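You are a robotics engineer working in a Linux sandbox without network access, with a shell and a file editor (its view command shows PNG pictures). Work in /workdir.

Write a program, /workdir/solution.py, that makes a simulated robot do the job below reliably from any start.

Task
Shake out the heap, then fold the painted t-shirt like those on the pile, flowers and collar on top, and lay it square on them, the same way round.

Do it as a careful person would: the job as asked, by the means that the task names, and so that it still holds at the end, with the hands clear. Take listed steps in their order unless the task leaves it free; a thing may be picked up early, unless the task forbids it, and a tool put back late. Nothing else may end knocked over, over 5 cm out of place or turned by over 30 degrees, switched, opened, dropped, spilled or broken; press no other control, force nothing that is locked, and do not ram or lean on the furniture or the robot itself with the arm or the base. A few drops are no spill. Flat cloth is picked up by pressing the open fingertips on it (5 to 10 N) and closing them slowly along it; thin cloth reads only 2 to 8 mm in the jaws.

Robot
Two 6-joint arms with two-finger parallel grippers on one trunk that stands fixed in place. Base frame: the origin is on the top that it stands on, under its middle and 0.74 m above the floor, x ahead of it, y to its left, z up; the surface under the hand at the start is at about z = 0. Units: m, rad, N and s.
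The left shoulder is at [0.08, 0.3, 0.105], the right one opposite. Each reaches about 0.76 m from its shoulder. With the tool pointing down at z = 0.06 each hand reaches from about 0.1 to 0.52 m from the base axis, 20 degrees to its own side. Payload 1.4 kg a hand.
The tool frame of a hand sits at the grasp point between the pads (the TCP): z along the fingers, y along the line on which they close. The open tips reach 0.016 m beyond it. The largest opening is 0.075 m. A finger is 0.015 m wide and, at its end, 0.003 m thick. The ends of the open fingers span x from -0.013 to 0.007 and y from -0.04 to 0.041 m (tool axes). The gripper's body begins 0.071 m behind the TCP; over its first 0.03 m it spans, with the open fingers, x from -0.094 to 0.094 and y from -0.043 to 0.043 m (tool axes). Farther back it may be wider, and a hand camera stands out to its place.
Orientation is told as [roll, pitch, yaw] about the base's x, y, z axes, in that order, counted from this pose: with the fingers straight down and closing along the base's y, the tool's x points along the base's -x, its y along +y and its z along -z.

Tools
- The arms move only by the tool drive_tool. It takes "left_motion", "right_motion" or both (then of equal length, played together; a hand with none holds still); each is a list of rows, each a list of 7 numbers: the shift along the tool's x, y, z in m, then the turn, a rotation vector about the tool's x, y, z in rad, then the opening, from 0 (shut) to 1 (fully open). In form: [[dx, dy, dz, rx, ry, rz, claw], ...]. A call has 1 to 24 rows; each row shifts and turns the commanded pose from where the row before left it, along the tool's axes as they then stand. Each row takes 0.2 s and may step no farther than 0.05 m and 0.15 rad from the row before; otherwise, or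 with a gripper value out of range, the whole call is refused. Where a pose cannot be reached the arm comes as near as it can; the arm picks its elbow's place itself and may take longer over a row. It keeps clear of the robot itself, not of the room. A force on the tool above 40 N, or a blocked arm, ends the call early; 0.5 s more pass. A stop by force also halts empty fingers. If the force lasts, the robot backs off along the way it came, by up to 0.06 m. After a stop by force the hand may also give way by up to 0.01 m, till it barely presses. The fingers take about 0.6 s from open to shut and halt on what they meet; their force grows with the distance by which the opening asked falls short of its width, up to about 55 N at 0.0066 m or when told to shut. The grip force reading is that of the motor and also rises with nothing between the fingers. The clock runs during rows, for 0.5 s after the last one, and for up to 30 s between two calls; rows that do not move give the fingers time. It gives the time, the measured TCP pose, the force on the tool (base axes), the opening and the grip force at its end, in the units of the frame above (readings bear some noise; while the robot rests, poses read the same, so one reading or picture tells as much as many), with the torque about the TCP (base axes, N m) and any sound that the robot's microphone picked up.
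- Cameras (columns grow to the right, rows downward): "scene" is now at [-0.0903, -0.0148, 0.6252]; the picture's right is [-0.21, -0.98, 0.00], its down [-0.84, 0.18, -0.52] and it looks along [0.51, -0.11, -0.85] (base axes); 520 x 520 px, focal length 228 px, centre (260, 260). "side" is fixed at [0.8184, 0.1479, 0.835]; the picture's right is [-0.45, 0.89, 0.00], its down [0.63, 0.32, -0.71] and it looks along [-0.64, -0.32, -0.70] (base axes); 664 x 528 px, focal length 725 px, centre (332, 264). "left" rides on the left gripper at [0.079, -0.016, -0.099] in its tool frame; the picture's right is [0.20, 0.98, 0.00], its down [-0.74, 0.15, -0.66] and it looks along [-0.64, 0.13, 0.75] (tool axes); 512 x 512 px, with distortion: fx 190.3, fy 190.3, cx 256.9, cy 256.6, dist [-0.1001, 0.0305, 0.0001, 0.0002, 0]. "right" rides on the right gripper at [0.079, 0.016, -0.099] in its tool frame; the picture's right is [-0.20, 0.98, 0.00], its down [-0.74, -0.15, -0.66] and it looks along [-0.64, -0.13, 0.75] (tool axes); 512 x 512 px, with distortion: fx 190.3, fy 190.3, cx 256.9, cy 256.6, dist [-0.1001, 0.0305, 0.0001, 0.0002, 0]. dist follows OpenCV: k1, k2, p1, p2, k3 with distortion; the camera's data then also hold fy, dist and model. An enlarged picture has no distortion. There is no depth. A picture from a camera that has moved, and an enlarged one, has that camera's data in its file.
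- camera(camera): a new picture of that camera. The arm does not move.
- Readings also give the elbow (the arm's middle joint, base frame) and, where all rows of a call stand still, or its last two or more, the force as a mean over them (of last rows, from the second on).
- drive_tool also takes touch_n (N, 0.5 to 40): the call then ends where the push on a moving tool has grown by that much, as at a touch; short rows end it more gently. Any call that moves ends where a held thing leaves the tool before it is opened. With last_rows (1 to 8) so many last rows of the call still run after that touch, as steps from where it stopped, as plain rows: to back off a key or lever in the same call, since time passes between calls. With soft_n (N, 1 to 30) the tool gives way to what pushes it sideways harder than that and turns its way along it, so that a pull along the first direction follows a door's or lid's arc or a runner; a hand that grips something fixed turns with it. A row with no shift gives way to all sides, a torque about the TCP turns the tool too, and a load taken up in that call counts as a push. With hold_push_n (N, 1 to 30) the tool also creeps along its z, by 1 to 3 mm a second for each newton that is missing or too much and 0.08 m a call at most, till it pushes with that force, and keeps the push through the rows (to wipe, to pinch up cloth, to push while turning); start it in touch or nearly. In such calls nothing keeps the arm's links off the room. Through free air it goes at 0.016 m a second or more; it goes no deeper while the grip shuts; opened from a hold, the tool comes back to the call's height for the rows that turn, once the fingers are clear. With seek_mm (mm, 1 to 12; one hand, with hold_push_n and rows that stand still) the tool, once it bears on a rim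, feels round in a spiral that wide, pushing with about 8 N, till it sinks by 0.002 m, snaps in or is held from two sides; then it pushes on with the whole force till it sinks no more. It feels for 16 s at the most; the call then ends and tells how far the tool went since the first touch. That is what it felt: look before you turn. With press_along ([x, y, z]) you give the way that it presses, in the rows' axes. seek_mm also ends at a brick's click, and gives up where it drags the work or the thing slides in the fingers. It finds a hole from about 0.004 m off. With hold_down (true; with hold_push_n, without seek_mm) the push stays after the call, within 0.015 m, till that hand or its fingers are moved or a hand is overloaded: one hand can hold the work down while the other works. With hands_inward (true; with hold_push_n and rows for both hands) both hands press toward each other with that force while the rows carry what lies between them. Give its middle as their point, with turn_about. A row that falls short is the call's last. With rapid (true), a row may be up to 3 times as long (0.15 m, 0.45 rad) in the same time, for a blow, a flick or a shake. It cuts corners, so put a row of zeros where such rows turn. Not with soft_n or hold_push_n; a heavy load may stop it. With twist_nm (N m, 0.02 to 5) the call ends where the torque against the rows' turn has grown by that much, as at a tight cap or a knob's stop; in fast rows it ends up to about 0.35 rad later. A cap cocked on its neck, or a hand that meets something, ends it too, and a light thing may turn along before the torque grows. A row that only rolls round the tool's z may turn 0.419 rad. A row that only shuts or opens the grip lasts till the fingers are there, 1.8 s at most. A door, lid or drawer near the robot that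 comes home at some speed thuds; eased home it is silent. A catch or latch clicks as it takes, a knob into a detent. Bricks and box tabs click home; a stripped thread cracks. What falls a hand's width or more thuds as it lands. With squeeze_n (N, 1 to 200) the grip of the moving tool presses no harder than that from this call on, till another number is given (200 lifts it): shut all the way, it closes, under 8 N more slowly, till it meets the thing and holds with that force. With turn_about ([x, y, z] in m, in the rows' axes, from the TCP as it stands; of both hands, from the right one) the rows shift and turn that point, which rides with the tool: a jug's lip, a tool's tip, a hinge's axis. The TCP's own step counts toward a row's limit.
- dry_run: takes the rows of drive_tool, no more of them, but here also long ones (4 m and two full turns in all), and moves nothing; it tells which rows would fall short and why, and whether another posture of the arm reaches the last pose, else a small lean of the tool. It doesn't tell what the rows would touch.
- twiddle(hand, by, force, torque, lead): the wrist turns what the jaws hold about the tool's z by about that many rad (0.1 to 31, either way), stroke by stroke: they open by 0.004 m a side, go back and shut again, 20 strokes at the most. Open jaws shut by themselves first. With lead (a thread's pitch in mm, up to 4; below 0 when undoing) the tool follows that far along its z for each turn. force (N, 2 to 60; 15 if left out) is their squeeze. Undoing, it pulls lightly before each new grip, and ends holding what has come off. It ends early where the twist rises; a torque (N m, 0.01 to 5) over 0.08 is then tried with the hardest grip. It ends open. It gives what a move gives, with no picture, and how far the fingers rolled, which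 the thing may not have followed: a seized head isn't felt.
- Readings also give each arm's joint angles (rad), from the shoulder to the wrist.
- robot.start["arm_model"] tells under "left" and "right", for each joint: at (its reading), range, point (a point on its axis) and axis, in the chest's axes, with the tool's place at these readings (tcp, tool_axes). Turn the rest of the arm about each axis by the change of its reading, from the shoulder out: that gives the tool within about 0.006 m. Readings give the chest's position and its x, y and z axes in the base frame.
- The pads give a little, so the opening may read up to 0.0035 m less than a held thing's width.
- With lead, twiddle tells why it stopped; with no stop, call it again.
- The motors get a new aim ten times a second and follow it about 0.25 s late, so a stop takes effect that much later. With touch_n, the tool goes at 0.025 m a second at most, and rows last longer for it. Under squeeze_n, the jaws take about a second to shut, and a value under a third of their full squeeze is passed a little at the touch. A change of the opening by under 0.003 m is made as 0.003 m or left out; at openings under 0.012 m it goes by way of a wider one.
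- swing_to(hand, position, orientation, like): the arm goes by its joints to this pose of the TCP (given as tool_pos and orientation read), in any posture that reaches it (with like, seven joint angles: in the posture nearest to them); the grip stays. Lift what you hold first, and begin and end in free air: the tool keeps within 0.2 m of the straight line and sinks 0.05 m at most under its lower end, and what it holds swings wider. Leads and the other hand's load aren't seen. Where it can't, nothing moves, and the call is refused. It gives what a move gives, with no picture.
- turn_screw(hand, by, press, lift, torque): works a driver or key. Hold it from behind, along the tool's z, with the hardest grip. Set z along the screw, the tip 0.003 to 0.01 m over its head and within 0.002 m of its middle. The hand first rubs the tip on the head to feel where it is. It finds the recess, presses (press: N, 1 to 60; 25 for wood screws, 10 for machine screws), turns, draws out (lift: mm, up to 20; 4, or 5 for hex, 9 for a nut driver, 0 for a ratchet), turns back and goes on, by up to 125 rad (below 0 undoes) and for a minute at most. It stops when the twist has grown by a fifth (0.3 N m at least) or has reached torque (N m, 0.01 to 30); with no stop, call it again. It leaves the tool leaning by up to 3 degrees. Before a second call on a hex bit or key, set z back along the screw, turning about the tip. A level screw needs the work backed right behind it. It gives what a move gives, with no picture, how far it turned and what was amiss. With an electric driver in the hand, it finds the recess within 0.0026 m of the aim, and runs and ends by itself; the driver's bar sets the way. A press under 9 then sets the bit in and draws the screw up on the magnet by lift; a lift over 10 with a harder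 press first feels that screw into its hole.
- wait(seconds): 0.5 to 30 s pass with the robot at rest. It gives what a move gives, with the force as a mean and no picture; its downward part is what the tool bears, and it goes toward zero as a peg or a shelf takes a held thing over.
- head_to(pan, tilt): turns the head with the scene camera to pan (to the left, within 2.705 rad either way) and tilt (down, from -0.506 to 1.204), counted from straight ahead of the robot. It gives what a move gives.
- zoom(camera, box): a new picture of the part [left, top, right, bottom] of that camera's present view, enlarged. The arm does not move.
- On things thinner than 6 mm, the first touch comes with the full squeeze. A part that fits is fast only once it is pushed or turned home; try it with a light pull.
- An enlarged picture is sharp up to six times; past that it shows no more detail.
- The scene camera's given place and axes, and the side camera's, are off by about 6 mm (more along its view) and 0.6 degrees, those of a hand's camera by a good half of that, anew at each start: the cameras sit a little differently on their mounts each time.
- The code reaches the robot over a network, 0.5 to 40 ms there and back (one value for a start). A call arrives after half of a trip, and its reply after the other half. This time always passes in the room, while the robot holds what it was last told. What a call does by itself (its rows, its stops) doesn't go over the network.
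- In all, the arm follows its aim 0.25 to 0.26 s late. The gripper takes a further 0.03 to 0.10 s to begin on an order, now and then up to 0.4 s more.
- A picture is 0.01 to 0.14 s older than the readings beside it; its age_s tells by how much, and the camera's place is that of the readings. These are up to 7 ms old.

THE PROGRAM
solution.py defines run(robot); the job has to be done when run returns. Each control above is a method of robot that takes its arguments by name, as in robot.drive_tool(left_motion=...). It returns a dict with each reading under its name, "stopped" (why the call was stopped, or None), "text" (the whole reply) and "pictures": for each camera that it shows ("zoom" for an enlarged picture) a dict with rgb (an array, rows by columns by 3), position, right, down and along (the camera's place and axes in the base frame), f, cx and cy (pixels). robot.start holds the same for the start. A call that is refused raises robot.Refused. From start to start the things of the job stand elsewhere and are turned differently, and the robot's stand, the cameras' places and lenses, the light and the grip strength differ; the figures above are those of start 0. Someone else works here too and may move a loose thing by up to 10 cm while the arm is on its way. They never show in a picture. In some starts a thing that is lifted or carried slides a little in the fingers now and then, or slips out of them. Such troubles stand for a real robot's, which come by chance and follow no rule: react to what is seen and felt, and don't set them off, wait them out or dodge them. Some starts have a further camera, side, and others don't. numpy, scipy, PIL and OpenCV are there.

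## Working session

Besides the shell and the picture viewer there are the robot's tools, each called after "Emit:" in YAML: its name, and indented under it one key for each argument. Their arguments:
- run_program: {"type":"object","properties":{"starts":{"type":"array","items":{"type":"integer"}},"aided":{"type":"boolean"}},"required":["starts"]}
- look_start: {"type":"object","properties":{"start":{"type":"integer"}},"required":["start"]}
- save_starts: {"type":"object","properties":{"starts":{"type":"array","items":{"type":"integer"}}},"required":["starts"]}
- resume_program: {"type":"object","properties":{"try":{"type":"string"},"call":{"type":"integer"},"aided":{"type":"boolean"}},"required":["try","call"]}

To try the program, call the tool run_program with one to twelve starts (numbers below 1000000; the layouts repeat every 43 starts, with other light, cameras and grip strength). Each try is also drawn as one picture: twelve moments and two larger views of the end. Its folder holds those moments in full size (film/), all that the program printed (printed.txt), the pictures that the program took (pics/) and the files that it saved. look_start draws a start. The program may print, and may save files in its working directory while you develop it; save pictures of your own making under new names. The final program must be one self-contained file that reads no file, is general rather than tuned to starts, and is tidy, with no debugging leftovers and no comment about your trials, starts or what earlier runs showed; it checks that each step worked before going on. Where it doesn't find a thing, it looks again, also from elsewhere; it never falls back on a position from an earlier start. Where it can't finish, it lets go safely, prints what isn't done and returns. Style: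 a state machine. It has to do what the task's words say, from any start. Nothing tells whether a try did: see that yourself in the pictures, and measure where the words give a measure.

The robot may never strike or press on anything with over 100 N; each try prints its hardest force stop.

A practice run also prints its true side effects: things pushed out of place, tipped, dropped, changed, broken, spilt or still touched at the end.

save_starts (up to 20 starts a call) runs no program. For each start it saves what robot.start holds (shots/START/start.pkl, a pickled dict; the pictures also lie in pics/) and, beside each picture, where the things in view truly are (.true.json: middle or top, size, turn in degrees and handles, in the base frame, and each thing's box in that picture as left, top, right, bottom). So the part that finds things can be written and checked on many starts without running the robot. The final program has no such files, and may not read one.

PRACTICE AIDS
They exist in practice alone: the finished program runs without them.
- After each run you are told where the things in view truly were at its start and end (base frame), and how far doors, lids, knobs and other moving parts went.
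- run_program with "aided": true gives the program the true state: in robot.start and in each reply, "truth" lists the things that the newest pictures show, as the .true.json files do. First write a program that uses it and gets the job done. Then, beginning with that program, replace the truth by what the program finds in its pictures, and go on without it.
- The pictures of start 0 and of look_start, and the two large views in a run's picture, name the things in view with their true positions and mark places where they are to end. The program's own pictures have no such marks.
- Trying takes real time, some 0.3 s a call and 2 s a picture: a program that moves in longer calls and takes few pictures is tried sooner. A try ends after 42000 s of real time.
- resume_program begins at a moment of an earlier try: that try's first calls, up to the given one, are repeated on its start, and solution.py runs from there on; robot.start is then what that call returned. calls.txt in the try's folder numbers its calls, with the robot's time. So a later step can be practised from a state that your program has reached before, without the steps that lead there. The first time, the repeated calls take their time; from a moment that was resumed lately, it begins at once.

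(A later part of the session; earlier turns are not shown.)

```bash
cd /workdir/dev; wc -l p?.py; cat mk.sh; cat e3.py e5.py; cat p1.py
```

```text
   254 p1.py
   472 p2.py
   389 p3.py
   418 p4.py
   359 p5.py
  1892 total
#!/bin/bash
cd /workdir/dev; cat p[0-9].py hook.py "$@" > ../solution.py; python3 -m py_compile ../solution.py && echo built
def _mark(im,g,lie):
    P=lambda c:np.round(g.cell(c)[...,::-1]).astype(np.int32)
    for p in P(lie.placed(lie.fit,lie.RIM)): cv2.circle(im,tuple(p.tolist()),1,(255,255,0),-1)
def _plain(o,skip): return {k:v for k,v in vars(o).items() if k not in skip}
class Dev(Job):
    def __init__(s,robot):
        s.robot=robot;super().__init__(robot);s.state='start'
    @classmethod
    def resumed(cls,robot,run,pkl):
        c=pickle.load(open(f'/workdir/runs/{run}/cal.pkl','rb'));d=pickle.load(open(f'/workdir/runs/{run}/{pkl}.pkl','rb'));pickle.dump(c,open('cal.pkl','wb'))
        def init(e,robot):
            e.robot=robot;e.error,e.table_blue,e.whole=c['err'],c['tb'],c['whole'];r=c['room'];e.room=Room(r['normals'],r['offsets'],r['walled'])
            if not c.get('v2'): e.error=(e.error.reshape(2,3)@camera_axes(e.whole)).ravel()
        Eye.__init__=init
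        if 'arms' in d: robot.start=dict(d['arms']['reply'])
        s=cls(robot);robot.n=d['n'];s.arms.error=c['aerr'];s.pile=Pile.__new__(Pile);vars(s.pile).update(d['pile']);s.pile.eye=s.eye;s.room.pile=s.pile;s.pile.covered=False
        if 'arms' in d: vars(s.arms).update(d['arms']);vars(s).update(d['job'])
        else:
            for h in HANDS: s.arms.rests[h]=s.arms.pose(h);s.arms.jaw[h]=0.04
        if 'gauge' in c: s.gauge=Gauge.__new__(Gauge);vars(s.gauge).update(c['gauge'],eye=s.eye,pile=s.pile)
        return s
    def regauge(s):
        if not s.gauge:
            s.gauge=Gauge(s.eye,s.pile);c=pickle.load(open('cal.pkl','rb'));c['gauge']=_plain(s.gauge,['eye','pile']);pickle.dump(c,open('cal.pkl','wb'))
    def relief(s,pts,yellow):
        G=Grid((-0.16,0.16),(-0.16,0.16),0.002);o=np.argsort(pts[:,2]);k=np.round(G.cell(pts[o])).astype(int).clip(0,G.shape[0]-1)
        h=np.zeros(G.shape);h[k[:,0],k[:,1]]=pts[o,2];h=np.where(h>0,h,cv2.dilate(h,np.ones((3,3))))
        im=cv2.applyColorMap(((h-0.02)/0.09*255).clip(0,255).astype('u1'),cv2.COLORMAP_TURBO)[...,::-1]*(h>0)[...,None]
        y=k[yellow[o]];im[y[:,0],y[:,1]]=255;im=cv2.resize(im,None,fx=3,fy=3,interpolation=0)
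        Q=lambda c:np.round(3*G.cell((np.array(c)[...,:2]-s.pile.middle)@s.pile.axes)[...,::-1]+1).astype('i4');t=s.robot.shirt()
        if t:
            T=sorted([x for x in s.robot.truth if x['name'].startswith('folded')],key=lambda x:-x['centre'][2])[0]
            cv2.polylines(im,[Q(np.array(T['centre'][:2])+spun(np.array([[1,1],[1,-1],[-1,-1],[-1,1]])*[.0945,.1145],np.radians(np.array(T['yaw']))))],True,(255,255,255),1)
            for q in t['corners']+[t['neck']]: cv2.circle(im,Q(q).tolist(),4,(255,0,255),-1)
            for q in t['own_corners']: cv2.circle(im,Q(q).tolist(),4,(0,0,0),1)
        keep('relief',im);pickle.dump((pts,yellow,s.robot.truth,_plain(s.pile,['eye'])),open(f'k{_count[0]:03d}_relief.pkl','wb'))
    def look(s):
        g=super().look();t=s.robot.shirt()
        im=g.view.rgb.copy();P=lambda c:tuple(s.grid.cell(c)[::-1].astype(int).tolist())
        for c,d,_ in g.corners: cv2.circle(im,P(c),7,(255,0,255),1)
        cv2.drawContours(im,cv2.findContours(s.pile.mask(s.grid).astype('u1'),0,1)[0],-1,(0,255,0),1)
        txt=''
        if s.state=='judge' and s.grid.area(g.mask)>0.05:
            lie=Lie(g);_mark(im,s.grid,lie);txt=f'{lie.misfit*1000:.1f}'
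        if t:
            for i,c in enumerate(t['own_corners']+[t['neck']]): cv2.circle(im,P(c),3,[(255,0,0),(255,0,0),(0,255,0),(0,255,0),(255,255,255)][i],-1)
            print('TRUTH',t['own_corners'],t['neck'],t['lies_open'],t['top_z'])
        print('LOOK',s.state,txt,'area',round(s.grid.area(g.mask),3),'pile',s.pile.middle,round(np.degrees(s.pile.angle)))
        im=im[70:440,110:530].copy();cv2.putText(im,f's{START} {txt}',(290,16),0,0.55,(200,0,0),2)
        s.save(im,g.view.picture)
        return g
    def save(s,im,pic):
        keep(s.state,im,dict(pic=pic,truth=s.robot.truth,pile=_plain(s.pile,['eye']),n=s.robot.n,
            arms=dict(_plain(s.arms,['robot','room','reach']),reply={k:v for k,v in s.arms.reply.items() if k!='pictures'}),job={k:v for k,v in vars(s).items() if k in('collar','open_side','folds','holds','holding')}))
    def survey(s):
        out=super().survey();eye,arms=s.eye,s.arms
        pickle.dump(dict(err=eye.error,aerr=arms.error,tb=eye.table_blue,room=_plain(eye.room,['pile']),whole=eye.whole,pile=_plain(s.pile,['eye']),v2=True,gauge=_plain(s.gauge,['eye','pile'])),open('cal.pkl','wb'))
        return out
    def site(s,*a):
        t=time.process_time();o=super().site(*a);print('SITE',list(a[0]),o[0].origin,np.degrees(o[0].angle).round(),round(o[1],2),'cpu',round(time.process_time()-t,2));return o
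    def snap(s,name='hang'):
        keep(name,s.robot.camera(camera='scene')['pictures']['scene']['rgb'][:400,60:460])
    def shake(s,*a):
        super().shake(*a)
        if len(s.holding)==2 and SNAP: s.snap()
    def tauten(s,g,*a):
        o=super().tauten(g,*a);print('SPAN',round(o+norm(g['left'][0]-g['right'][0]),3),[attitude(h,*g[h][:2]).round(1).tolist() for h in HANDS],'w',[s.arms.width(h) for h in HANDS]);return o
    def judge(s):
        o=super().judge()
        if s.folds>=2: b=s.box;print('BOX',b.frame.origin,np.degrees(b.frame.angle).round(),np.round([2*b.width,2*b.length,b.fill,b.bulge],3))
        return o
    def hanging(s):
        p=np.mean([s.arms.pose(h)[0] for h in s.holding],0)
        keep('carry',s.eye.close_up([p+[x,y,z] for x in(-.15,.15) for y in(-.15,.15) for z in(0.03,-0.3)])['rgb'])
    def inspect(s):
        s.arms.park();pic=s.eye.view(s.pile.middle,0.22).picture;t=s.robot.shirt()
        if t:
            P=sorted([x for x in s.robot.truth if x['name'].startswith('folded')],key=lambda x:-x['centre'][2])[0];A=turn(2,np.radians(P['yaw']))[:2,:2]
            o=lambda c:(1000*np.r_[(np.array(c[:2])-P['centre'][:2])@A,c[2]]).round().astype(int).tolist()
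            print('FINAL',t);print('OWN corners',[o(c) for c in t['corners']],'neck',o(t['neck']),'hem,cuffs',[o(c) for c in t['own_corners']],'top',t['top_z'],'est',o([*s.pile.middle,0]))
        s.save(pic['rgb'],pic);m=s.gauge.measure();s.relief(*m);s.gauge.measure=lambda:m
        try: o=super().inspect()
        finally: del s.gauge.measure
        v=s.verdict;print('CHECK off',(v.offsets*1000).round(),'bulge',(v.bulges*1000).round(),np.round(list(v.measures.values()),1),'OK' if o is None else 'REDO')
        return o
    def pinch(s,grips,*a,**k):
        print('PINCH',{h:(p[:2],attitude(h,p,R).round(2)) for h,(p,R) in grips.items()});super().pinch(grips,*a,**k)
        if s.state in CAMS: s.cams()
    def cams(s):
        keep('cams',np.hstack([s.robot.camera(camera=h)['pictures'][h]['rgb'][100:400,160:360] for h in HANDS]))
    def release(s,*h,**k):
        if s.state in CAMS: s.cams()
        super().release(*h,**k)
_plan,_best,_play=Arms.plan,Arms.choose,Arms.play
_faults=[]
def _logged(s,legs,*a):
    out=_plan(s,legs,*a);_faults.append((round(float(out[2]),3),{h:w[-1][0].round(2) for h,w in out[0].items()}))
    return out
def _moved(s,routes,**k):
    _faults.clear()
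    try: return _best(s,routes,**k)
    finally:
        if _faults[-1][0]>0.004: print('  faults',[f for f,_ in _faults],_faults[0][1])
def _played(s,ways,*a):
    _play(s,ways,*a);print('  [lag',*[(1000*(s.aim(h)[0]-s.pose(h)[0])).round() for h in ways],'tip',*[s.pose(h)[0] for h in ways],0)
Arms.plan,Arms.choose,Arms.play=_logged,_moved,_played
SNAP=True;CAMS=()
def drive(job,state,steps,until=()):
    import traceback
    for _ in range(steps):
        if state is None or state.__name__ in until: break
        job.state=state.__name__;print('STATE',job.state,'call',job.robot.n,'t',job.robot.clock,'wall',round(time.time()-job.robot.t0))
        try: state=state()
        except Setback as e:
            print('SETBACK',e);job.failed.append(state);state=job.recover if job.failed.count(state)<8 else None
        except Exception:
            print(traceback.format_exc());break
        if time.time()-job.robot.t0>WALL and job.state=='judge': break
WALL=6000
RUN=int((re.findall(r'(\d+)_start',os.getcwd()) or [0])[-1])
SNAP=False;WALL=4200
class X(Dev):
    def judge(s):
        o=super().judge()
        if s.folds>1 and o!=s.inspect: keep('top',s.eye.view(s.sight.middle,0.24 if s.folds<3 else 0.17).picture['rgb'])
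        return o
def run(robot):
    job=X(Spy(robot))
    drive(job,job.survey,50)
"""Shake out a t-shirt, fold it like those on the pile and lay it on them."""
from collections import namedtuple
from contextlib import suppress

import cv2
import numpy as np
from scipy import ndimage
from scipy.optimize import least_squares
from scipy.spatial.distance import cdist
from scipy.spatial.transform import Rotation

HANDS = ("left", "right")
OTHER = {"left": "right", "right": "left"}
SIDE = {"left": 1.0, "right": -1.0}
UP = np.array([0.0, 0.0, 1.0])


class Setback(Exception):
    """A step did not work; the state machine looks again and decides anew."""


# ---------------------------------------------------------------- geometry

def unit(v):
    return np.asarray(v, float) / max(np.linalg.norm(v), 1e-9)


def norm(v):
    return np.linalg.norm(v, axis=-1)


def across(v):
    return np.stack([-v[..., 1], v[..., 0]], -1)


def heading(angle):
    return np.stack([np.cos(angle), np.sin(angle)], -1)


def bearing(v):
    return np.arctan2(v[..., 1], v[..., 0])


def spun(v, angle):
    return v * np.cos(angle)[..., None] + across(v) * np.sin(angle)[..., None]


def wrap(angle):
    return (angle + np.pi) % (2 * np.pi) - np.pi


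def at(xy, z):
    xy = np.asarray(xy, float)
    return np.stack(np.broadcast_arrays(xy[..., 0], xy[..., 1], z), -1)


def turn(axis, angle):
    """Rotation matrices about the x (0), y (1) or z (2) axis."""
    angle = np.asarray(angle, float)
    i, j = (axis + 1) % 3, (axis + 2) % 3
    m = np.zeros(angle.shape + (3, 3))
    m[..., axis, axis] = 1
    m[..., i, i] = m[..., j, j] = np.cos(angle)
    m[..., j, i] = np.sin(angle)
    m[..., i, j] = -np.sin(angle)
    return m


def rotvec(start, end):
    return Rotation.from_matrix(start.T @ end).as_rotvec()


# -------------------------------------------------------------- kinematics
# Poses are those of the point between the fingertips.

DOWN = np.diag([-1.0, 1.0, -1.0])
BASE = {"left": np.array([0.06, 0.3]), "right": np.array([0.06, -0.3])}
SHOULDER = (0.02, 0.105)
UPPER_ARM, FOREARM, FOREARM_BEND, WRIST = 0.264, 0.2522, 0.2402, 0.074
TIP = np.array([0.002, 0.0, 0.016])
WRIST_TO_TIP = np.array([0.044, 0.0, 0.1663]) + TIP
JOINT_LOW = np.array([-2.5, -1.536, 0.5, -1.536, -1.536, -2.059])
JOINT_HIGH = np.array([2.5, 2.059, 3.054, 1.536, 1.536, 2.059])
STIFFNESS = np.array([80.0, 80.0, 80.0, 10.0, 10.0, 10.0])
OPENING = 0.075


def inverse(hand, point, axes):
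    """Joint angles for one pose or a stack of them; a straight elbow if too far."""
    wrist = point - axes @ WRIST_TO_TIP
    dx, dy = wrist[..., 0] - BASE[hand][0], wrist[..., 1] - BASE[hand][1]
    swing = np.arctan2(dy, dx)
    m = turn(2, -swing) @ axes
    pitch = (np.arctan2(m[..., 0, 2], m[..., 2, 2]) + 1.2) % (2 * np.pi) - 1.2
    out = np.hypot(dx, dy) - SHOULDER[0] - WRIST * np.sin(pitch)
    up = wrist[..., 2] - SHOULDER[1] - WRIST * np.cos(pitch)
    bend = np.arccos(np.clip((out ** 2 + up ** 2 - UPPER_ARM ** 2 - FOREARM ** 2)
                             / (2 * UPPER_ARM * FOREARM), -1, 1))
    shoulder = np.arctan2(out, up) - np.arctan2(FOREARM * np.sin(bend), UPPER_ARM + FOREARM * np.cos(bend))
    elbow = bend + FOREARM_BEND
    return np.stack([swing, shoulder, elbow, pitch - shoulder - elbow,
                     -np.arcsin(np.clip(m[..., 1, 2], -1, 1)),
                     np.arctan2(m[..., 1, 0], m[..., 1, 1])], -1)


# Balls wrap each arm from foot to wrist and then the hand: motor, plate, camera stalk, camera, fingers and tips.
HAND = np.array([(-0.046, 0.0, -0.135, 0.036), *[(x, y, -0.092, 0.028) for x in (-0.075, -0.018) for y in (-0.025, 0.025)],
                 (0.035, -0.011, -0.128, 0.016), (0.085, -0.017, -0.125, 0.019), (-0.017, 0.0, -0.056, 0.037), (0.0, 0.0, -0.006, 0.012)])
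BALLS = np.r_[0.095, 0.046, 0.035, 0.065, 0.05, 0.05, 0.04, 0.05, 0.038, 0.04, HAND[:, 3]]
# The camera's pole and the plates that the arms stand on.
TRUNK = np.array([(0.0, 0.0, 0.02, 0.085), (-0.01, 0.0, 0.08, 0.065), (-0.025, 0.0, 0.16, 0.055), (-0.04, 0.0, 0.24, 0.04),
                  (-0.055, 0.0, 0.32, 0.035), (0.065, 0.225, 0.0, 0.07), (0.065, -0.225, 0.0, 0.07)])


def forward(hand, q):
    """Fingertip point, tool axes and the middles of the balls that wrap the arm from foot to tip."""
    swing = q[..., 0]

    def link(length, angle):
        return length * np.stack([np.sin(angle) * np.cos(swing), np.sin(angle) * np.sin(swing), np.cos(angle)], -1)

    fore = q[..., 1] + q[..., 2]
    pitch = fore + q[..., 3]
    axes = turn(2, swing) @ turn(1, pitch) @ turn(0, q[..., 4]) @ turn(2, q[..., 5])
    shoulder = at(BASE[hand], SHOULDER[1]) + link(SHOULDER[0], np.pi / 2 + 0 * swing)
    elbow = shoulder + link(UPPER_ARM, q[..., 1])
    hump = elbow + link(0.04, fore - np.pi / 2)
    end = elbow + link(FOREARM, fore - FOREARM_BEND)
    wrist = end + link(WRIST, pitch)
    tip = wrist + axes @ WRIST_TO_TIP
    balls = [at(BASE[hand], 0.02) + 0 * tip, shoulder, (2 * shoulder + elbow) / 3, (shoulder + 2 * elbow) / 3,
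             hump, (2 * hump + end) / 3, (hump + 2 * end) / 3, end, wrist, wrist + link(0.06, pitch - np.pi / 2)]
    return tip, axes, np.concatenate([np.stack(balls, -2), tip[..., None, :] + HAND[:, :3] * [1, SIDE[hand], 1] @ axes.swapaxes(-1, -2)], -2)


def gap(these, their_radii, those, radii):
    """The least gap between two sets of balls."""
    squares = (these ** 2).sum(-1)[..., None] + (those ** 2).sum(-1)[..., None, :] - 2 * these @ those.swapaxes(-1, -2)
    return (np.sqrt(np.abs(squares)) - (their_radii[:, None] + radii)).min((-1, -2))


def apart(left, right):
    """The least gap between the two arms in these poses."""
    balls = [forward(hand, inverse(hand, *pose))[2] for hand, pose in zip(HANDS, (left, right))]
    return gap(balls[0], BALLS, balls[1], BALLS)


def crowding(left, right):
    """Zero where the two arms keep well clear of each other, else a measure of how near they come."""
    return 1.5 * (0.026 - apart(left, right)).clip(0)


class Room:
    """The table top as four edges, and the walls that stand along some of them."""
    SHELF_DEPTH, SHELF_HEIGHT = 0.115, 0.435

    def __init__(self, normals, offsets, walled):
        self.normals, self.offsets, self.walled = normals, offsets, walled
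        self.hemmed_in = {hand: self.from_walls(BASE[hand]) < 0.25 for hand in HANDS}
        self.pile = None

    def from_walls(self, xy):
        return (self.offsets - xy @ self.normals.T)[..., self.walled].min(-1, initial=1.0)

    def inside(self, xy):
        """How far points lie inside the table's edges."""
        return (self.offsets - np.asarray(xy)[..., :2] @ self.normals.T).min(-1)

    def clearance(self, balls):
        """The least gap between the arm and a wall, or a shelf that the wall may carry."""
        apart = self.offsets[self.walled] - balls[..., 4:, :2] @ self.normals[self.walled].T
        beside, below = apart - self.SHELF_DEPTH, self.SHELF_HEIGHT - balls[..., 4:, 2:]
        shelf = np.where((beside > 0) & (below > 0), np.hypot(beside, below), np.maximum(beside, below))
        return (np.minimum(apart - 0.02, shelf) - BALLS[4:, None]).min((-1, -2), initial=1.0)

    def fault(self, hand, point, axes):
        """Zero where the arm can take a pose in safety, else a measure of what is amiss."""
        q = inverse(hand, point, axes)
        tip, _, balls = forward(hand, q)
        limits = np.maximum(JOINT_LOW + 0.05 - q, q - JOINT_HIGH + 0.05).clip(0).sum(-1)
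        limits += self.hemmed_in[hand] * (-q[..., 1]).clip(0)
        low = (BALLS[4:-1] - 0.005 + np.minimum(point[..., 2:], 0) - balls[..., 4:-1, 2]).clip(0).max(-1)
        if self.pile:
            low += (BALLS[7:-2] - self.pile.clearance(balls[..., 7:-2, :])).clip(0).max(-1)
        own = np.minimum(gap(balls[..., 7:, :], BALLS[7:], balls[..., :4, :], BALLS[:4]) - 0.02,
                         gap(balls[..., 4:, :], BALLS[4:], TRUNK[:, :3], TRUNK[:, 3]) - 0.005)
        outward = point[..., :2] - BASE[hand]
        folded = (0.07 - ((balls[..., 8, :2] - BASE[hand]) * outward).sum(-1) / (norm(outward) + 1e-6)).clip(0)
        return (folded + 0.3 * limits + (norm(tip - point) - 1e-4).clip(0) + low
                + 2 * (0.02 - self.clearance(balls)).clip(0) + (-own).clip(0) + (0.13 - norm(outward)).clip(0))

    def lean(self, hand, point, angles):
        """The attitude leant in or out as little as lets the arm reach the point, and the fault left."""
        angles = np.clip(angles, [-1.2, -1.3, -1.9], [2.2, 1.3, 1.9])
        if self.fault(hand, point, tool_axes(hand, point, angles)) == 0:
            return angles, 0.0
        options = np.tile(angles, (90, 1))
        options[:, 0] = np.linspace(-0.8, 2.0, 90)
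        faults = self.fault(hand, point, tool_axes(hand, point, options))
        best = np.argmin(faults * 200 + np.abs(options[:, 0] - angles[0]))
        return options[best], faults[best]

    def lean_along(self, hand, points, angles):
        """The attitudes along a way, leant smoothly in or out where reach and walls demand it."""
        if self.fault(hand, points, tool_axes(hand, points, angles))[1:].max() < 1e-3:
            return angles
        leans = np.arange(-20, 21) * 0.04
        options = angles[:, None] + leans[:, None] * [1, 0, 0]
        costs = 200 * self.fault(hand, points[:, None], tool_axes(hand, points[:, None], options)) + np.abs(leans)
        costs[0, leans != 0] = np.inf
        costs[-1] *= 20
        change = np.abs(leans[:, None] - leans)
        change = np.where(change < 0.13, 10 * change ** 2, np.inf)
        for i in range(1, len(costs)):
            costs[i] += (costs[i - 1] + change).min(1)
        picks = [costs[-1].argmin()]
        for row in costs[-2::-1]:
            picks.append((row + change[picks[-1]]).argmin())
        return options[np.arange(len(points)), picks[::-1]]


def tool_axes(hand, point, angles):
    """Tool axes from an attitude: outward tilt, sideways tilt and roll in the arm's own plane."""
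    angles = np.asarray(angles, float)
    return (turn(2, bearing(np.asarray(point)[..., :2] - BASE[hand])) @ turn(1, np.pi - angles[..., 0])
            @ turn(0, angles[..., 1]) @ turn(2, angles[..., 2]))


def attitude(hand, point, axes):
    m = turn(2, -bearing(np.asarray(point)[..., :2] - BASE[hand])) @ axes
    return np.stack([np.arctan2(m[..., 0, 2], -m[..., 2, 2]), -np.arcsin(np.clip(m[..., 1, 2], -1, 1)),
                     np.arctan2(m[..., 1, 0], m[..., 1, 1])], -1)


class Reach:
    """A table of how hard it is for each hand to bring its fingertips to a point."""
    LOW, STEP, SHAPE = np.array([-0.06, -0.57, 0.0]), np.array([0.025, 0.025, 0.06]), (33, 47, 12)

    def __init__(self, room):
        points = self.LOW + self.STEP * np.moveaxis(np.indices(self.SHAPE), 0, -1)
        self.costs = {}
        for hand in HANDS:
            costs = np.full(self.SHAPE, 10.0)
            for tilt in np.arange(-0.64, 1.9, 0.08):
                axes = tool_axes(hand, points, [tilt, 0, 0])
                awkward = 1.5 * (abs(tilt) - 0.3 - 4 * points[..., 2]).clip(0)
                hopeful = (costs > awkward) & (inverse(hand, points, axes)[..., 3] < JOINT_HIGH[3])
                faults = room.fault(hand, points[hopeful], axes[hopeful])
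                costs[hopeful] = np.minimum(costs[hopeful], awkward[hopeful] + 100 * faults)
            self.costs[hand] = costs

    def cost(self, hand, points):
        cells = np.moveaxis((points - self.LOW) / self.STEP, -1, 0)
        return ndimage.map_coordinates(self.costs[hand], cells.reshape(3, -1), order=1, cval=10).reshape(cells.shape[1:])
```

```bash
cd /workdir/dev; cat p3.py
```

```text
# ------------------------------------------------------------------ motion

def leg(step=0.048, rows=1, curved=False, **goals):
    """A stretch of way, straight or curved round the arm's foot.

    Each hand's goal is (point, axes, jaw), with None for no change.
    """
    return step, rows, curved, goals


def through(goals, step=0.035):
    return [leg(step, **each) for each in goals]


class Arms:
    """Both arms, commanded by where their fingertips are to be."""

    def __init__(self, robot, eye):
        self.robot, self.room = robot, eye.room
        self.reply = robot.start
        self.error = {hand: np.zeros(9) for hand in HANDS}
        self.sent = {hand: self.reading(hand) for hand in HANDS}
        self.wish = {hand: self.sent[hand][1] for hand in HANDS}
        self.jaw = {hand: OPENING for hand in HANDS}
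        self.rests = {}

    def find_rest(self, hand, eye, cloth):
        """A pose in which the arm hides the least of the table, and none of these points, from the scene camera."""
        swing, radius, z = np.mgrid[-1.3:0.65:0.1, 0.22:0.58:0.04, 0.1:0.17:0.06].reshape(3, -1)
        points = at(BASE[hand] + radius[:, None] * heading(-SIDE[hand] * swing), z)
        axes = tool_axes(hand, points, np.outer(2 * z + 3 * (radius - 0.38).clip(0), [1, 0, 0]))
        balls = forward(hand, inverse(hand, points, axes))[2]
        table = at(np.mgrid[0.1:0.72:0.04, -0.4:0.45:0.04].reshape(2, -1).T, 0)
        table = table[self.room.inside(table) > 0]
        hidden = [(eye.uncovered(table, each, BALLS) < 0.02).mean() + 2 * (eye.uncovered(cloth, each, BALLS) < 0.04).mean() for each in balls]
        costs = (hidden + 10 * self.room.fault(hand, points, axes) + 2 * (0.035 - self.room.clearance(balls)).clip(0)
                 + 0.03 * norm(points - self.sent[hand][0]))
        self.rests[hand] = points[costs.argmin()], axes[costs.argmin()]

    def reading(self, hand):
        roll, pitch, yaw = self.reply[hand + "_orientation"]
        axes = turn(2, yaw) @ turn(1, pitch) @ turn(0, roll) @ DOWN
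        return np.array(self.reply[hand + "_tool_pos"]) + axes @ TIP, axes

    @staticmethod
    def corrected(hand, pose, error):
        """The true pose behind a reading, given offsets of the joints and a shift."""
        tip, axes, _ = forward(hand, inverse(hand, *pose) + error[:6])
        return tip + error[6:], axes

    def uncorrected(self, hand, point, axes):
        error = self.error[hand]
        return forward(hand, inverse(hand, point - error[6:], axes) - error[:6])[:2]

    def pose(self, hand):
        return self.corrected(hand, self.reading(hand), self.error[hand])

    def aim(self, hand):
        return self.corrected(hand, self.sent[hand], self.error[hand])

    def balls(self, hand):
        return forward(hand, inverse(hand, *self.pose(hand)))[2]

    def width(self, hand):
        return self.reply[hand + "_grip_width"]

    def trace(self, legs):
        """Each hand's way in small steps of point, attitude and jaw; its last wish for axes; where the legs end."""
        ways = {}
        for hand in HANDS:
            point, axes = self.aim(hand)
            ways[hand] = [np.r_[point, attitude(hand, point, axes), self.jaw[hand]]]
        wishes, marks = dict(self.wish), [0]
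        for _, _, curved, goals in legs:
            ends = {hand: way[-1].copy() for hand, way in ways.items()}
            for hand, (point, wish, jaw) in goals.items():
                end = ends[hand]
                end[:3], end[6] = end[:3] if point is None else point, end[6] if jaw is None else jaw
                if point is not None or wish is not None:
                    wishes[hand] = wishes[hand] if wish is None else wish
                    angles = attitude(hand, end[:3], wishes[hand])
                    if wish is None:
                        angles[2] = end[5] + wrap(angles[2] - end[5])
                    end[3:6] = self.room.lean(hand, end[:3], angles)[0]
            count = 1 + int(max(max(norm((ends[hand] - way[-1])[:3]) / 0.02, norm((ends[hand] - way[-1])[3:6]) / 0.12)
                                for hand, way in ways.items()))
            for hand, way in ways.items():
                steps = np.linspace(way[-1], ends[hand], count + 1)
                if curved:
                    outward = steps[[0, -1], :2] - BASE[hand]
                    swing, radius = np.linspace(*np.c_[bearing(outward), norm(outward)], count + 1).T
                    steps[:, :2] = BASE[hand] + radius[:, None] * heading(swing)
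                way.extend(steps[1:])
            marks.append(marks[-1] + count)
        return {hand: np.array(way) for hand, way in ways.items()}, wishes, marks

    def plan(self, legs, unchecked=0):
        """The poses of each moving hand row by row, the last wishes for axes, and the worst fault on the way."""
        ways, wishes, marks = self.trace(legs)
        moving = [hand for hand in HANDS if any(hand in each[-1] for each in legs)]
        for hand in moving:
            ways[hand][:, 3:6] = self.room.lean_along(hand, ways[hand][:, :3], ways[hand][:, 3:6])
        poses = {hand: (way[:, :3], tool_axes(hand, way[:, :3], way[:, 3:6])) for hand, way in ways.items()}
        faults = [self.room.fault(hand, *poses[hand]) for hand in moving] + [crowding(poses["left"], poses["right"])]
        shifts = np.max([norm(np.diff(points, axis=0)) for points, _ in poses.values()], 0)
        turns = np.max([Rotation.from_matrix(axes[:-1].swapaxes(1, 2) @ axes[1:]).magnitude() for _, axes in poses.values()], 0)
        grace = (1.3 - np.r_[0, np.cumsum(shifts)] / 0.2).clip(0, 1)
        fault = max((each - each[0] * grace)[marks[unchecked]:].max() for each in faults)
        stations, careful = [], 0.6 * ndimage.minimum_filter1d(apart(poses["left"], poses["right"]), 7)[1:].clip(0.04)
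        for (step, count, _, _), first, last in zip(legs, marks, marks[1:]):
            steps = np.minimum(step, careful + 2 * (careful - 0.04).clip(0))
            times = np.maximum(np.maximum(shifts / steps, turns / np.where(steps > 0.05, 0.3, 0.14))[first:last], 1e-6)
            times = np.r_[0, np.cumsum(times)]
            count = max(count, int(np.ceil(times[-1] - 0.03)))
            stations += list(np.interp(np.linspace(0, times[-1], count + 1)[1:], times, np.arange(first, last + 1)))
        rows = {hand: np.array([np.interp(stations, np.arange(len(column)), column) for column in ways[hand].T]).T for hand in moving}
        return ({hand: [(row[:3], tool_axes(hand, row[:3], row[3:6]), row[6]) for row in rows[hand]] for hand in moving},
                wishes, fault)

    def rows(self, ways, most_shift, most_turn):
        """Relative rows for drive_tool; a step that is too long is cut up."""
        rows = {hand: [] for hand in ways}
        last = {hand: (self.sent[hand][0] - self.sent[hand][1] @ TIP, self.sent[hand][1]) for hand in ways}
        for poses in zip(*ways.values()):
            goals = {hand: (point - axes @ TIP, axes, jaw) for hand, (point, axes, jaw) in zip(ways, poses)}
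            parts = int(max(max(norm(goals[hand][0] - last[hand][0]) / most_shift,
                                norm(rotvec(last[hand][1], goals[hand][1])) / most_turn) for hand in ways)) + 1
            for hand, (point, axes, jaw) in goals.items():
                shift, spin = (point - last[hand][0]) / parts, rotvec(last[hand][1], axes) / parts
                frame = last[hand][1]
                for _ in range(parts):
                    rows[hand].append([float(v) for v in (*(frame.T @ shift), *spin, np.clip(jaw / OPENING, 0, 1))])
                    frame = frame @ Rotation.from_rotvec(spin).as_matrix()
                last[hand] = point, axes
        return rows

    def move(self, *legs):
        self.move_best([legs])

    def press(self, *legs):
        """Play legs whose goals lie beyond what the hands touch."""
        self.play(*self.plan(legs)[:2], False)

    def move_best(self, routes):
        legs, ways, wishes = self.choose(routes)
        self.play(ways, wishes, any(each[0] > 0.05 for each in legs))

    def choose(self, routes):
        """The first clear one of the routes, else the best if it is nearly clear, with its plan."""
        plans = []
        for legs in routes:
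            plans.append((legs, *self.plan(legs)))
            if plans[-1][3] < 0.004:
                break
        *best, fault = min(plans, key=lambda plan: plan[3])
        if fault > 0.014:
            raise Setback("the arms have no clear way")
        return best

    def move_true(self, legs):
        """Play legs with the hands' lag made up for, if there is room for that."""
        self.move_best([self.made_up(legs), legs])

    def play(self, ways, wishes, rapid):
        ways = {hand: [(*self.uncorrected(hand, point, axes), jaw) for point, axes, jaw in way]
                for hand, way in ways.items()}
        rows = self.rows(ways, *((0.149, 0.449) if rapid else (0.0499, 0.149)))
        self.wish = wishes
        options = {"rapid": True} if rapid else {}
        for first in range(0, max(map(len, rows.values())), 24):
            part = {hand + "_motion": rows[hand][first:first + 24] for hand in rows}
            self.reply = self.robot.drive_tool(**part, **options)
            stopped = self.reply["stopped"]
            trouble = stopped or ("hand out of reach" in self.reply["text"] and "a hand fell short")
            if trouble:
                for hand in ways:
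                    self.jaw[hand] = part[hand + "_motion"][-1][6] * OPENING
                    self.settle(hand, not stopped)
                raise Setback(trouble)
        for hand, way in ways.items():
            self.sent[hand], self.jaw[hand] = way[-1][:2], way[-1][2]

    def settle(self, hand, anew):
        """Take the measured pose for the commanded one, as it is after a stop or else once it is sent anew."""
        self.sent[hand] = self.reading(hand)
        if anew:
            with suppress(self.robot.Refused):
                self.reply = self.robot.swing_to(hand=hand, position=self.reply[hand + "_tool_pos"], like=self.reply[hand + "_joint angles"],
                                                 orientation=self.reply[hand + "_orientation"])

    @staticmethod
    def pressing(hand, point, axes, force):
        """The pose to send a hand to, so that its soft joints press straight down at a point with a force."""
        q = inverse(hand, point, axes)
        levers = (forward(hand, q[..., None, :] + 0.01 * np.eye(6))[0] - forward(hand, q[..., None, :])[0])[..., 2] / 0.01
        tip, axes, _ = forward(hand, q - force * levers / STIFFNESS)
        return tip - 0.004 * UP, axes

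    def pinch_options(self, hand, point, closing, slack, rough=False):
        """The best axes for level fingertips that close near a direction, and their costs."""
        yaw, tilt = np.radians(np.mgrid[-180:180:20, -39:40:13] if rough else np.mgrid[-180:180:10, -48:49:6]).reshape(2, -1)
        point, closing = point[..., None, :], closing[..., None, :]
        axes = turn(2, bearing(closing) - np.pi / 2 + yaw) @ turn(1, tilt) @ DOWN
        faults = self.room.fault(hand, point, axes) * (1 + rough)
        if not rough:
            faults += self.room.fault(hand, *self.pressing(hand, point, axes, 8.0)) + self.room.fault(hand, point + 0.055 * UP, axes)
        roll = attitude(hand, point, axes)[..., 2]
        costs = 1000 * faults + (np.sin(yaw) / slack) ** 4 + 2 * tilt ** 2 + 12 * tilt ** 4 + 0.1 * roll ** 2 + 100 * (np.abs(roll) > 1.85)
        best = np.argsort(costs)[..., :12 if rough else 90]
        return np.take_along_axis(axes, best[..., None, None], -3), np.take_along_axis(costs, best, -1)

    def attitudes(self, ways, wishes):
        """Goals that take both hands on from their first poses, turned as nearly as room allows to the wished axes; their cost."""
        grid = np.mgrid[-0.6:1.81:0.15, -0.9:0.91:0.3, -1.8:1.81:0.45].reshape(3, -1).T
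        stages = []
        for i in range(len(ways["left"])):
            options, edge = [], unit(ways["left"][i] - ways["right"][i])
            for hand in HANDS:
                point, wish = ways[hand][i], wishes[hand][i]
                angles = np.vstack([attitude(hand, point, wish), grid])
                axes = tool_axes(hand, point, angles)
                balls = forward(hand, inverse(hand, point, axes))[2]
                costs = 300 * self.room.fault(hand, point, axes) + 2 * (1 - axes @ (edge @ wish) @ edge) + 0.7 * (1 - axes[:, :, 2] @ wish[:, 2])
                best = np.argsort(costs)[:150] if stages else [0]
                options.append((angles[best], costs[best], balls[best, 4:]))
            angles, costs, balls = zip(*options)
            gaps = cdist(balls[0].reshape(-1, 3), balls[1].reshape(-1, 3)).reshape(balls[0].shape[:2] * 2) - BALLS[4:, None, None] - BALLS[4:]
            total = costs[0][:, None] + costs[1] + 400 * (0.03 - gaps.min((1, 3))).clip(0)
            changes = [cdist(now, before, "sqeuclidean") for now, before in zip(angles, stages[-1][0] if stages else angles)]
            if stages:
                total += (((stages[-1][1] + changes[0][..., None]).min(1))[:, None] + changes[1]).min(2)
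            stages.append((angles, total, changes))
        chosen, ahead = [], 0
        for angles, total, changes in reversed(stages):
            picks = np.unravel_index((total + ahead).argmin(), total.shape)
            ahead = changes[0][picks[0]][:, None] + changes[1][picks[1]]
            chosen.insert(0, [each[pick] for each, pick in zip(angles, picks)])
        return self.polished(ways, wishes, np.array(chosen))

    def polished(self, ways, wishes, rough):
        """Goals with rough attitudes bettered, so that the arms keep clear between the marks too; their cost."""
        marks = np.arange(len(rough))
        blend = (1 - np.abs(np.arange(0.25, marks[-1] + 0.1, 0.25)[:, None] - marks)).clip(0)
        edges = ways["left"] - ways["right"]
        edges = (edges / norm(edges)[:, None])[..., None]

        def misfits(free):
            angles = np.concatenate([np.broadcast_to(rough[:1], (len(free), 1, 2, 3)), free.reshape(len(free), -1, 2, 3)], 1)
            parts, poses = [np.diff(angles, axis=1), 10 * (np.abs(angles[..., 1:]) - [1.25, 1.88]).clip(0)], []
            for i, hand in enumerate(HANDS):
                points = blend @ ways[hand]
                poses.append((points, tool_axes(hand, points, blend @ angles[:, :, i])))
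                astray = tool_axes(hand, ways[hand], angles[:, :, i]) - wishes[hand]
                parts += [150 * self.room.fault(hand, *poses[-1]), astray @ wishes[hand].swapaxes(1, 2) @ edges, 0.6 * astray[..., 2]]
            parts.append(200 * (0.03 - apart(*poses)).clip(0))
            return np.hstack([part.reshape(len(free), -1) for part in parts])

        def slopes(free):
            values = misfits(free + 0.01 * np.eye(len(free) + 1, len(free), -1))
            return (values[1:] - values[0]).T / 0.01

        fit = least_squares(lambda free: misfits(free[None])[0], rough[1:].ravel() + 0.003, slopes, max_nfev=25, ftol=1e-3)
        return [{hand: (ways[hand][i], tool_axes(hand, ways[hand][i], angles), None) for hand, angles in zip(HANDS, pair)}
                for i, pair in enumerate(fit.x.reshape(-1, 2, 3), 1)], 2 * fit.cost

    def made_up(self, legs):
        """The legs with their goals shifted by as much as the hands now trail and sag."""
        lags = {hand: np.clip(self.aim(hand)[0] - self.pose(hand)[0], -0.012, [0.012, 0.012, 0.03]) for hand in HANDS}
        return [(*pace, {hand: (point + lags[hand], *rest) for hand, (point, *rest) in goals.items()}) for *pace, goals in legs]

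    def detour(self, goals):
        """Legs by which the hands get round each other and the room, found by growing random trees from both ends."""
        poses = [{hand: self.aim(hand) for hand in HANDS}, {hand: goals.get(hand, self.aim(hand))[:2] for hand in HANDS}]
        ends = np.array([[np.r_[point, self.room.lean(hand, point, attitude(hand, point, axes))[0]]
                          for hand, (point, axes) in each.items()] for each in poses])
        scale, moving = np.array([1.0, 1.0, 1.0, 0.2, 0.2, 0.12]), np.array([[hand in goals] for hand in HANDS])

        def faults(states):
            pair = [(each[:, :3], tool_axes(hand, each[:, :3], each[:, 3:])) for hand, each in zip(HANDS, states.swapaxes(0, 1))]
            floor = (ends[:, None, :, 2] + 0.4 * (norm(states[..., :2] - ends[:, None, :, :2]) - 0.03).clip(0)).min(0).clip(None, 0.07)
            return sum(map(self.room.fault, HANDS, *zip(*pair))) + crowding(*pair) + (floor - states[..., 2]).clip(0).sum(-1)

        def advance(here, there):
            states = np.linspace(here, there, 2 + int(norm((there - here) * scale).max() / 0.015))
            grace = (1.3 - norm((states - ends[:, None]) * scale).max(-1) / 0.15).clip(0, 1)
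            good = np.argmax(np.r_[faults(states) > 0.002 + end_faults @ grace, True])
            return states[good - 1 if good == len(states) else max(good - 2, 0)]

        def grow(tree, target):
            path = min(tree, key=lambda path: np.square((path[-1] - target) * scale).sum())
            tree.append([*path, advance(path[-1], target)])
            return tree[-1][-1]

        end_faults, trees, dice = faults(ends), [[[end]] for end in ends], np.random.default_rng(0)
        for count in range(500):
            target = ends[0] + dice.uniform(-0.3, 1.3, (2, 1)).clip(0, 1) * (ends[1] - ends[0])
            target += moving * dice.uniform(0, 0.14, (2, 1)) * dice.normal(size=(2, 6)) / scale
            reached = grow(trees[count % 2], target)
            if np.allclose(grow(trees[1 - count % 2], reached), reached):
                path = trees[0][-1] + trees[1][-1][-2::-1]
                while len(path) > 1:
                    path = next((path[i:] for i in range(len(path) - 1, 1, -1) if np.allclose(advance(path[0], path[i]), path[i])), path[1:])
                    yield leg(0.06, **{hand: (state[:3], tool_axes(hand, state[:3], state[3:]), goals[hand][2])
                                       for hand, state in zip(HANDS, path[0]) if hand in goals})
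                return
        raise Setback("the arms have no clear way")

    def travel(self, **goals):
        """Go through free air to goals, coming from above where there is room for that."""
        def routes():
            lifts = {hand: (at(self.aim(hand)[0], 0.09), None, None) for hand in goals if self.aim(hand)[0][2] < 0.07}
            overs = {hand: (at(point, max(0.09, point[2])), *rest) for hand, (point, *rest) in goals.items()}
            downs = {hand: goal for hand, goal in goals.items() if goal[0][2] < 0.09}
            yield [each for each in (leg(0.07, **lifts), leg(0.08, curved=True, **overs), leg(0.03, **downs)) if each[-1]]
            yield list(self.detour(goals))

        self.move_best(routes())

    def park(self, *hands):
        """Take hands out of the scene camera's view of the table."""
        goals = {hand: (*self.rests[hand], None) for hand in hands or HANDS if norm(self.aim(hand)[0] - self.rests[hand][0]) > 0.04}
        if goals:
            self.travel(**goals)


def calibrate(arms, eye):
    """Show the fingertips over free spots of the table, touch them, and fit the arms' and the camera's errors."""
    grid, room = eye.GRID, eye.room
    sights, touches = [], []
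    for hand in HANDS:
        options = []
        for xy in np.mgrid[0.16:0.6:0.035, -0.3:0.31:0.035].reshape(2, -1).T:
            point = at(xy, 0.04)
            angles, fault = room.lean(hand, point, np.zeros(3))
            if fault > 0 or abs(angles[0]) > 0.5 or room.inside(xy) < 0.05:
                continue
            axes = tool_axes(hand, point, angles + np.outer([-0.9, -0.45, 0, 0.45, 0.9], UP))
            poses = {hand: (point, axes), OTHER[hand]: arms.aim(OTHER[hand])}
            faults = room.fault(hand, point, axes) + room.fault(hand, at(xy, 0), axes) + crowding(poses["left"], poses["right"])
            margins = [min(eye.uncovered(point, balls[:-2], BALLS[:-2] + 0.012), eye.uncovered(point, arms.balls(OTHER[hand]), BALLS))
                       for balls in forward(hand, inverse(hand, point, axes))[2]] - 100 * faults
            if margins.max() > 0.02:
                options.append((point, axes[margins.argmax()]))
        tried, wanted = [], len(sights) + 6
        while len(sights) < wanted and len(tried) < 9:
            free = -grid.depth(eye.view().cloth)
            options = [(point, axes) for point, axes in options if grid.sample(free, point) > 0.05]
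            if not options:
                break
            apart = [min([norm(point - t) for t in tried], default=-norm(point - [0.3, 0, 0])) for point, _ in options]
            point, axes = options.pop(int(np.argmax(apart)))
            tried.append(point)
            try:
                arms.travel(**{hand: (point, axes, 0.0)})
                pose = arms.reading(hand)
                picture = eye.close_up([pose[0] + 0.07 * at(heading(k * np.pi / 2), 0) for k in range(4)])
                pixel = find_fingertip(picture, pose[0], pose[1][:, 2])
                if pixel is not None:
                    sights.append((hand, pose, picture, pixel))
                arms.press(leg(0.008, **{hand: (*arms.pressing(hand, at(point, -0.004), axes, 4.0), None)}))
                touches.append((hand, arms.reading(hand)))
            except Setback:
                continue
        arms.park(hand)
    fit_errors(arms, eye, sights, touches)
    return sights, touches


def fit_errors(arms, eye, sights, touches):
    spread = np.array([0.01] * 3 + [0.006] * 3 + ([0.015, 0.015, 0.02, 0.04, 0.04, 0.03] + [0.003] * 3) * 2)

    def misfit(x):
        errors = dict(zip(HANDS, x[6:].reshape(2, 9)))
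        gaps = [Arms.corrected(hand, pose, errors[hand])[0][2] for hand, pose in touches]
        for hand, pose, picture, pixel in sights:
            point, _ = Arms.corrected(hand, pose, errors[hand])
            gaps += list((project(picture, point, x[:6]) - pixel) * norm(point - picture["position"]) / picture["f"])
        return np.array(gaps) / 0.002

    def soft(x):
        gaps = misfit(x * spread)
        return np.r_[gaps / (1 + (gaps / 2.5) ** 2) ** 0.35, x]

    x = least_squares(soft, np.zeros(24), max_nfev=12).x * spread
    eye.error = x[:6]
    arms.error = dict(zip(HANDS, x[6:].reshape(2, 9)))
    return misfit(x) * 2
```

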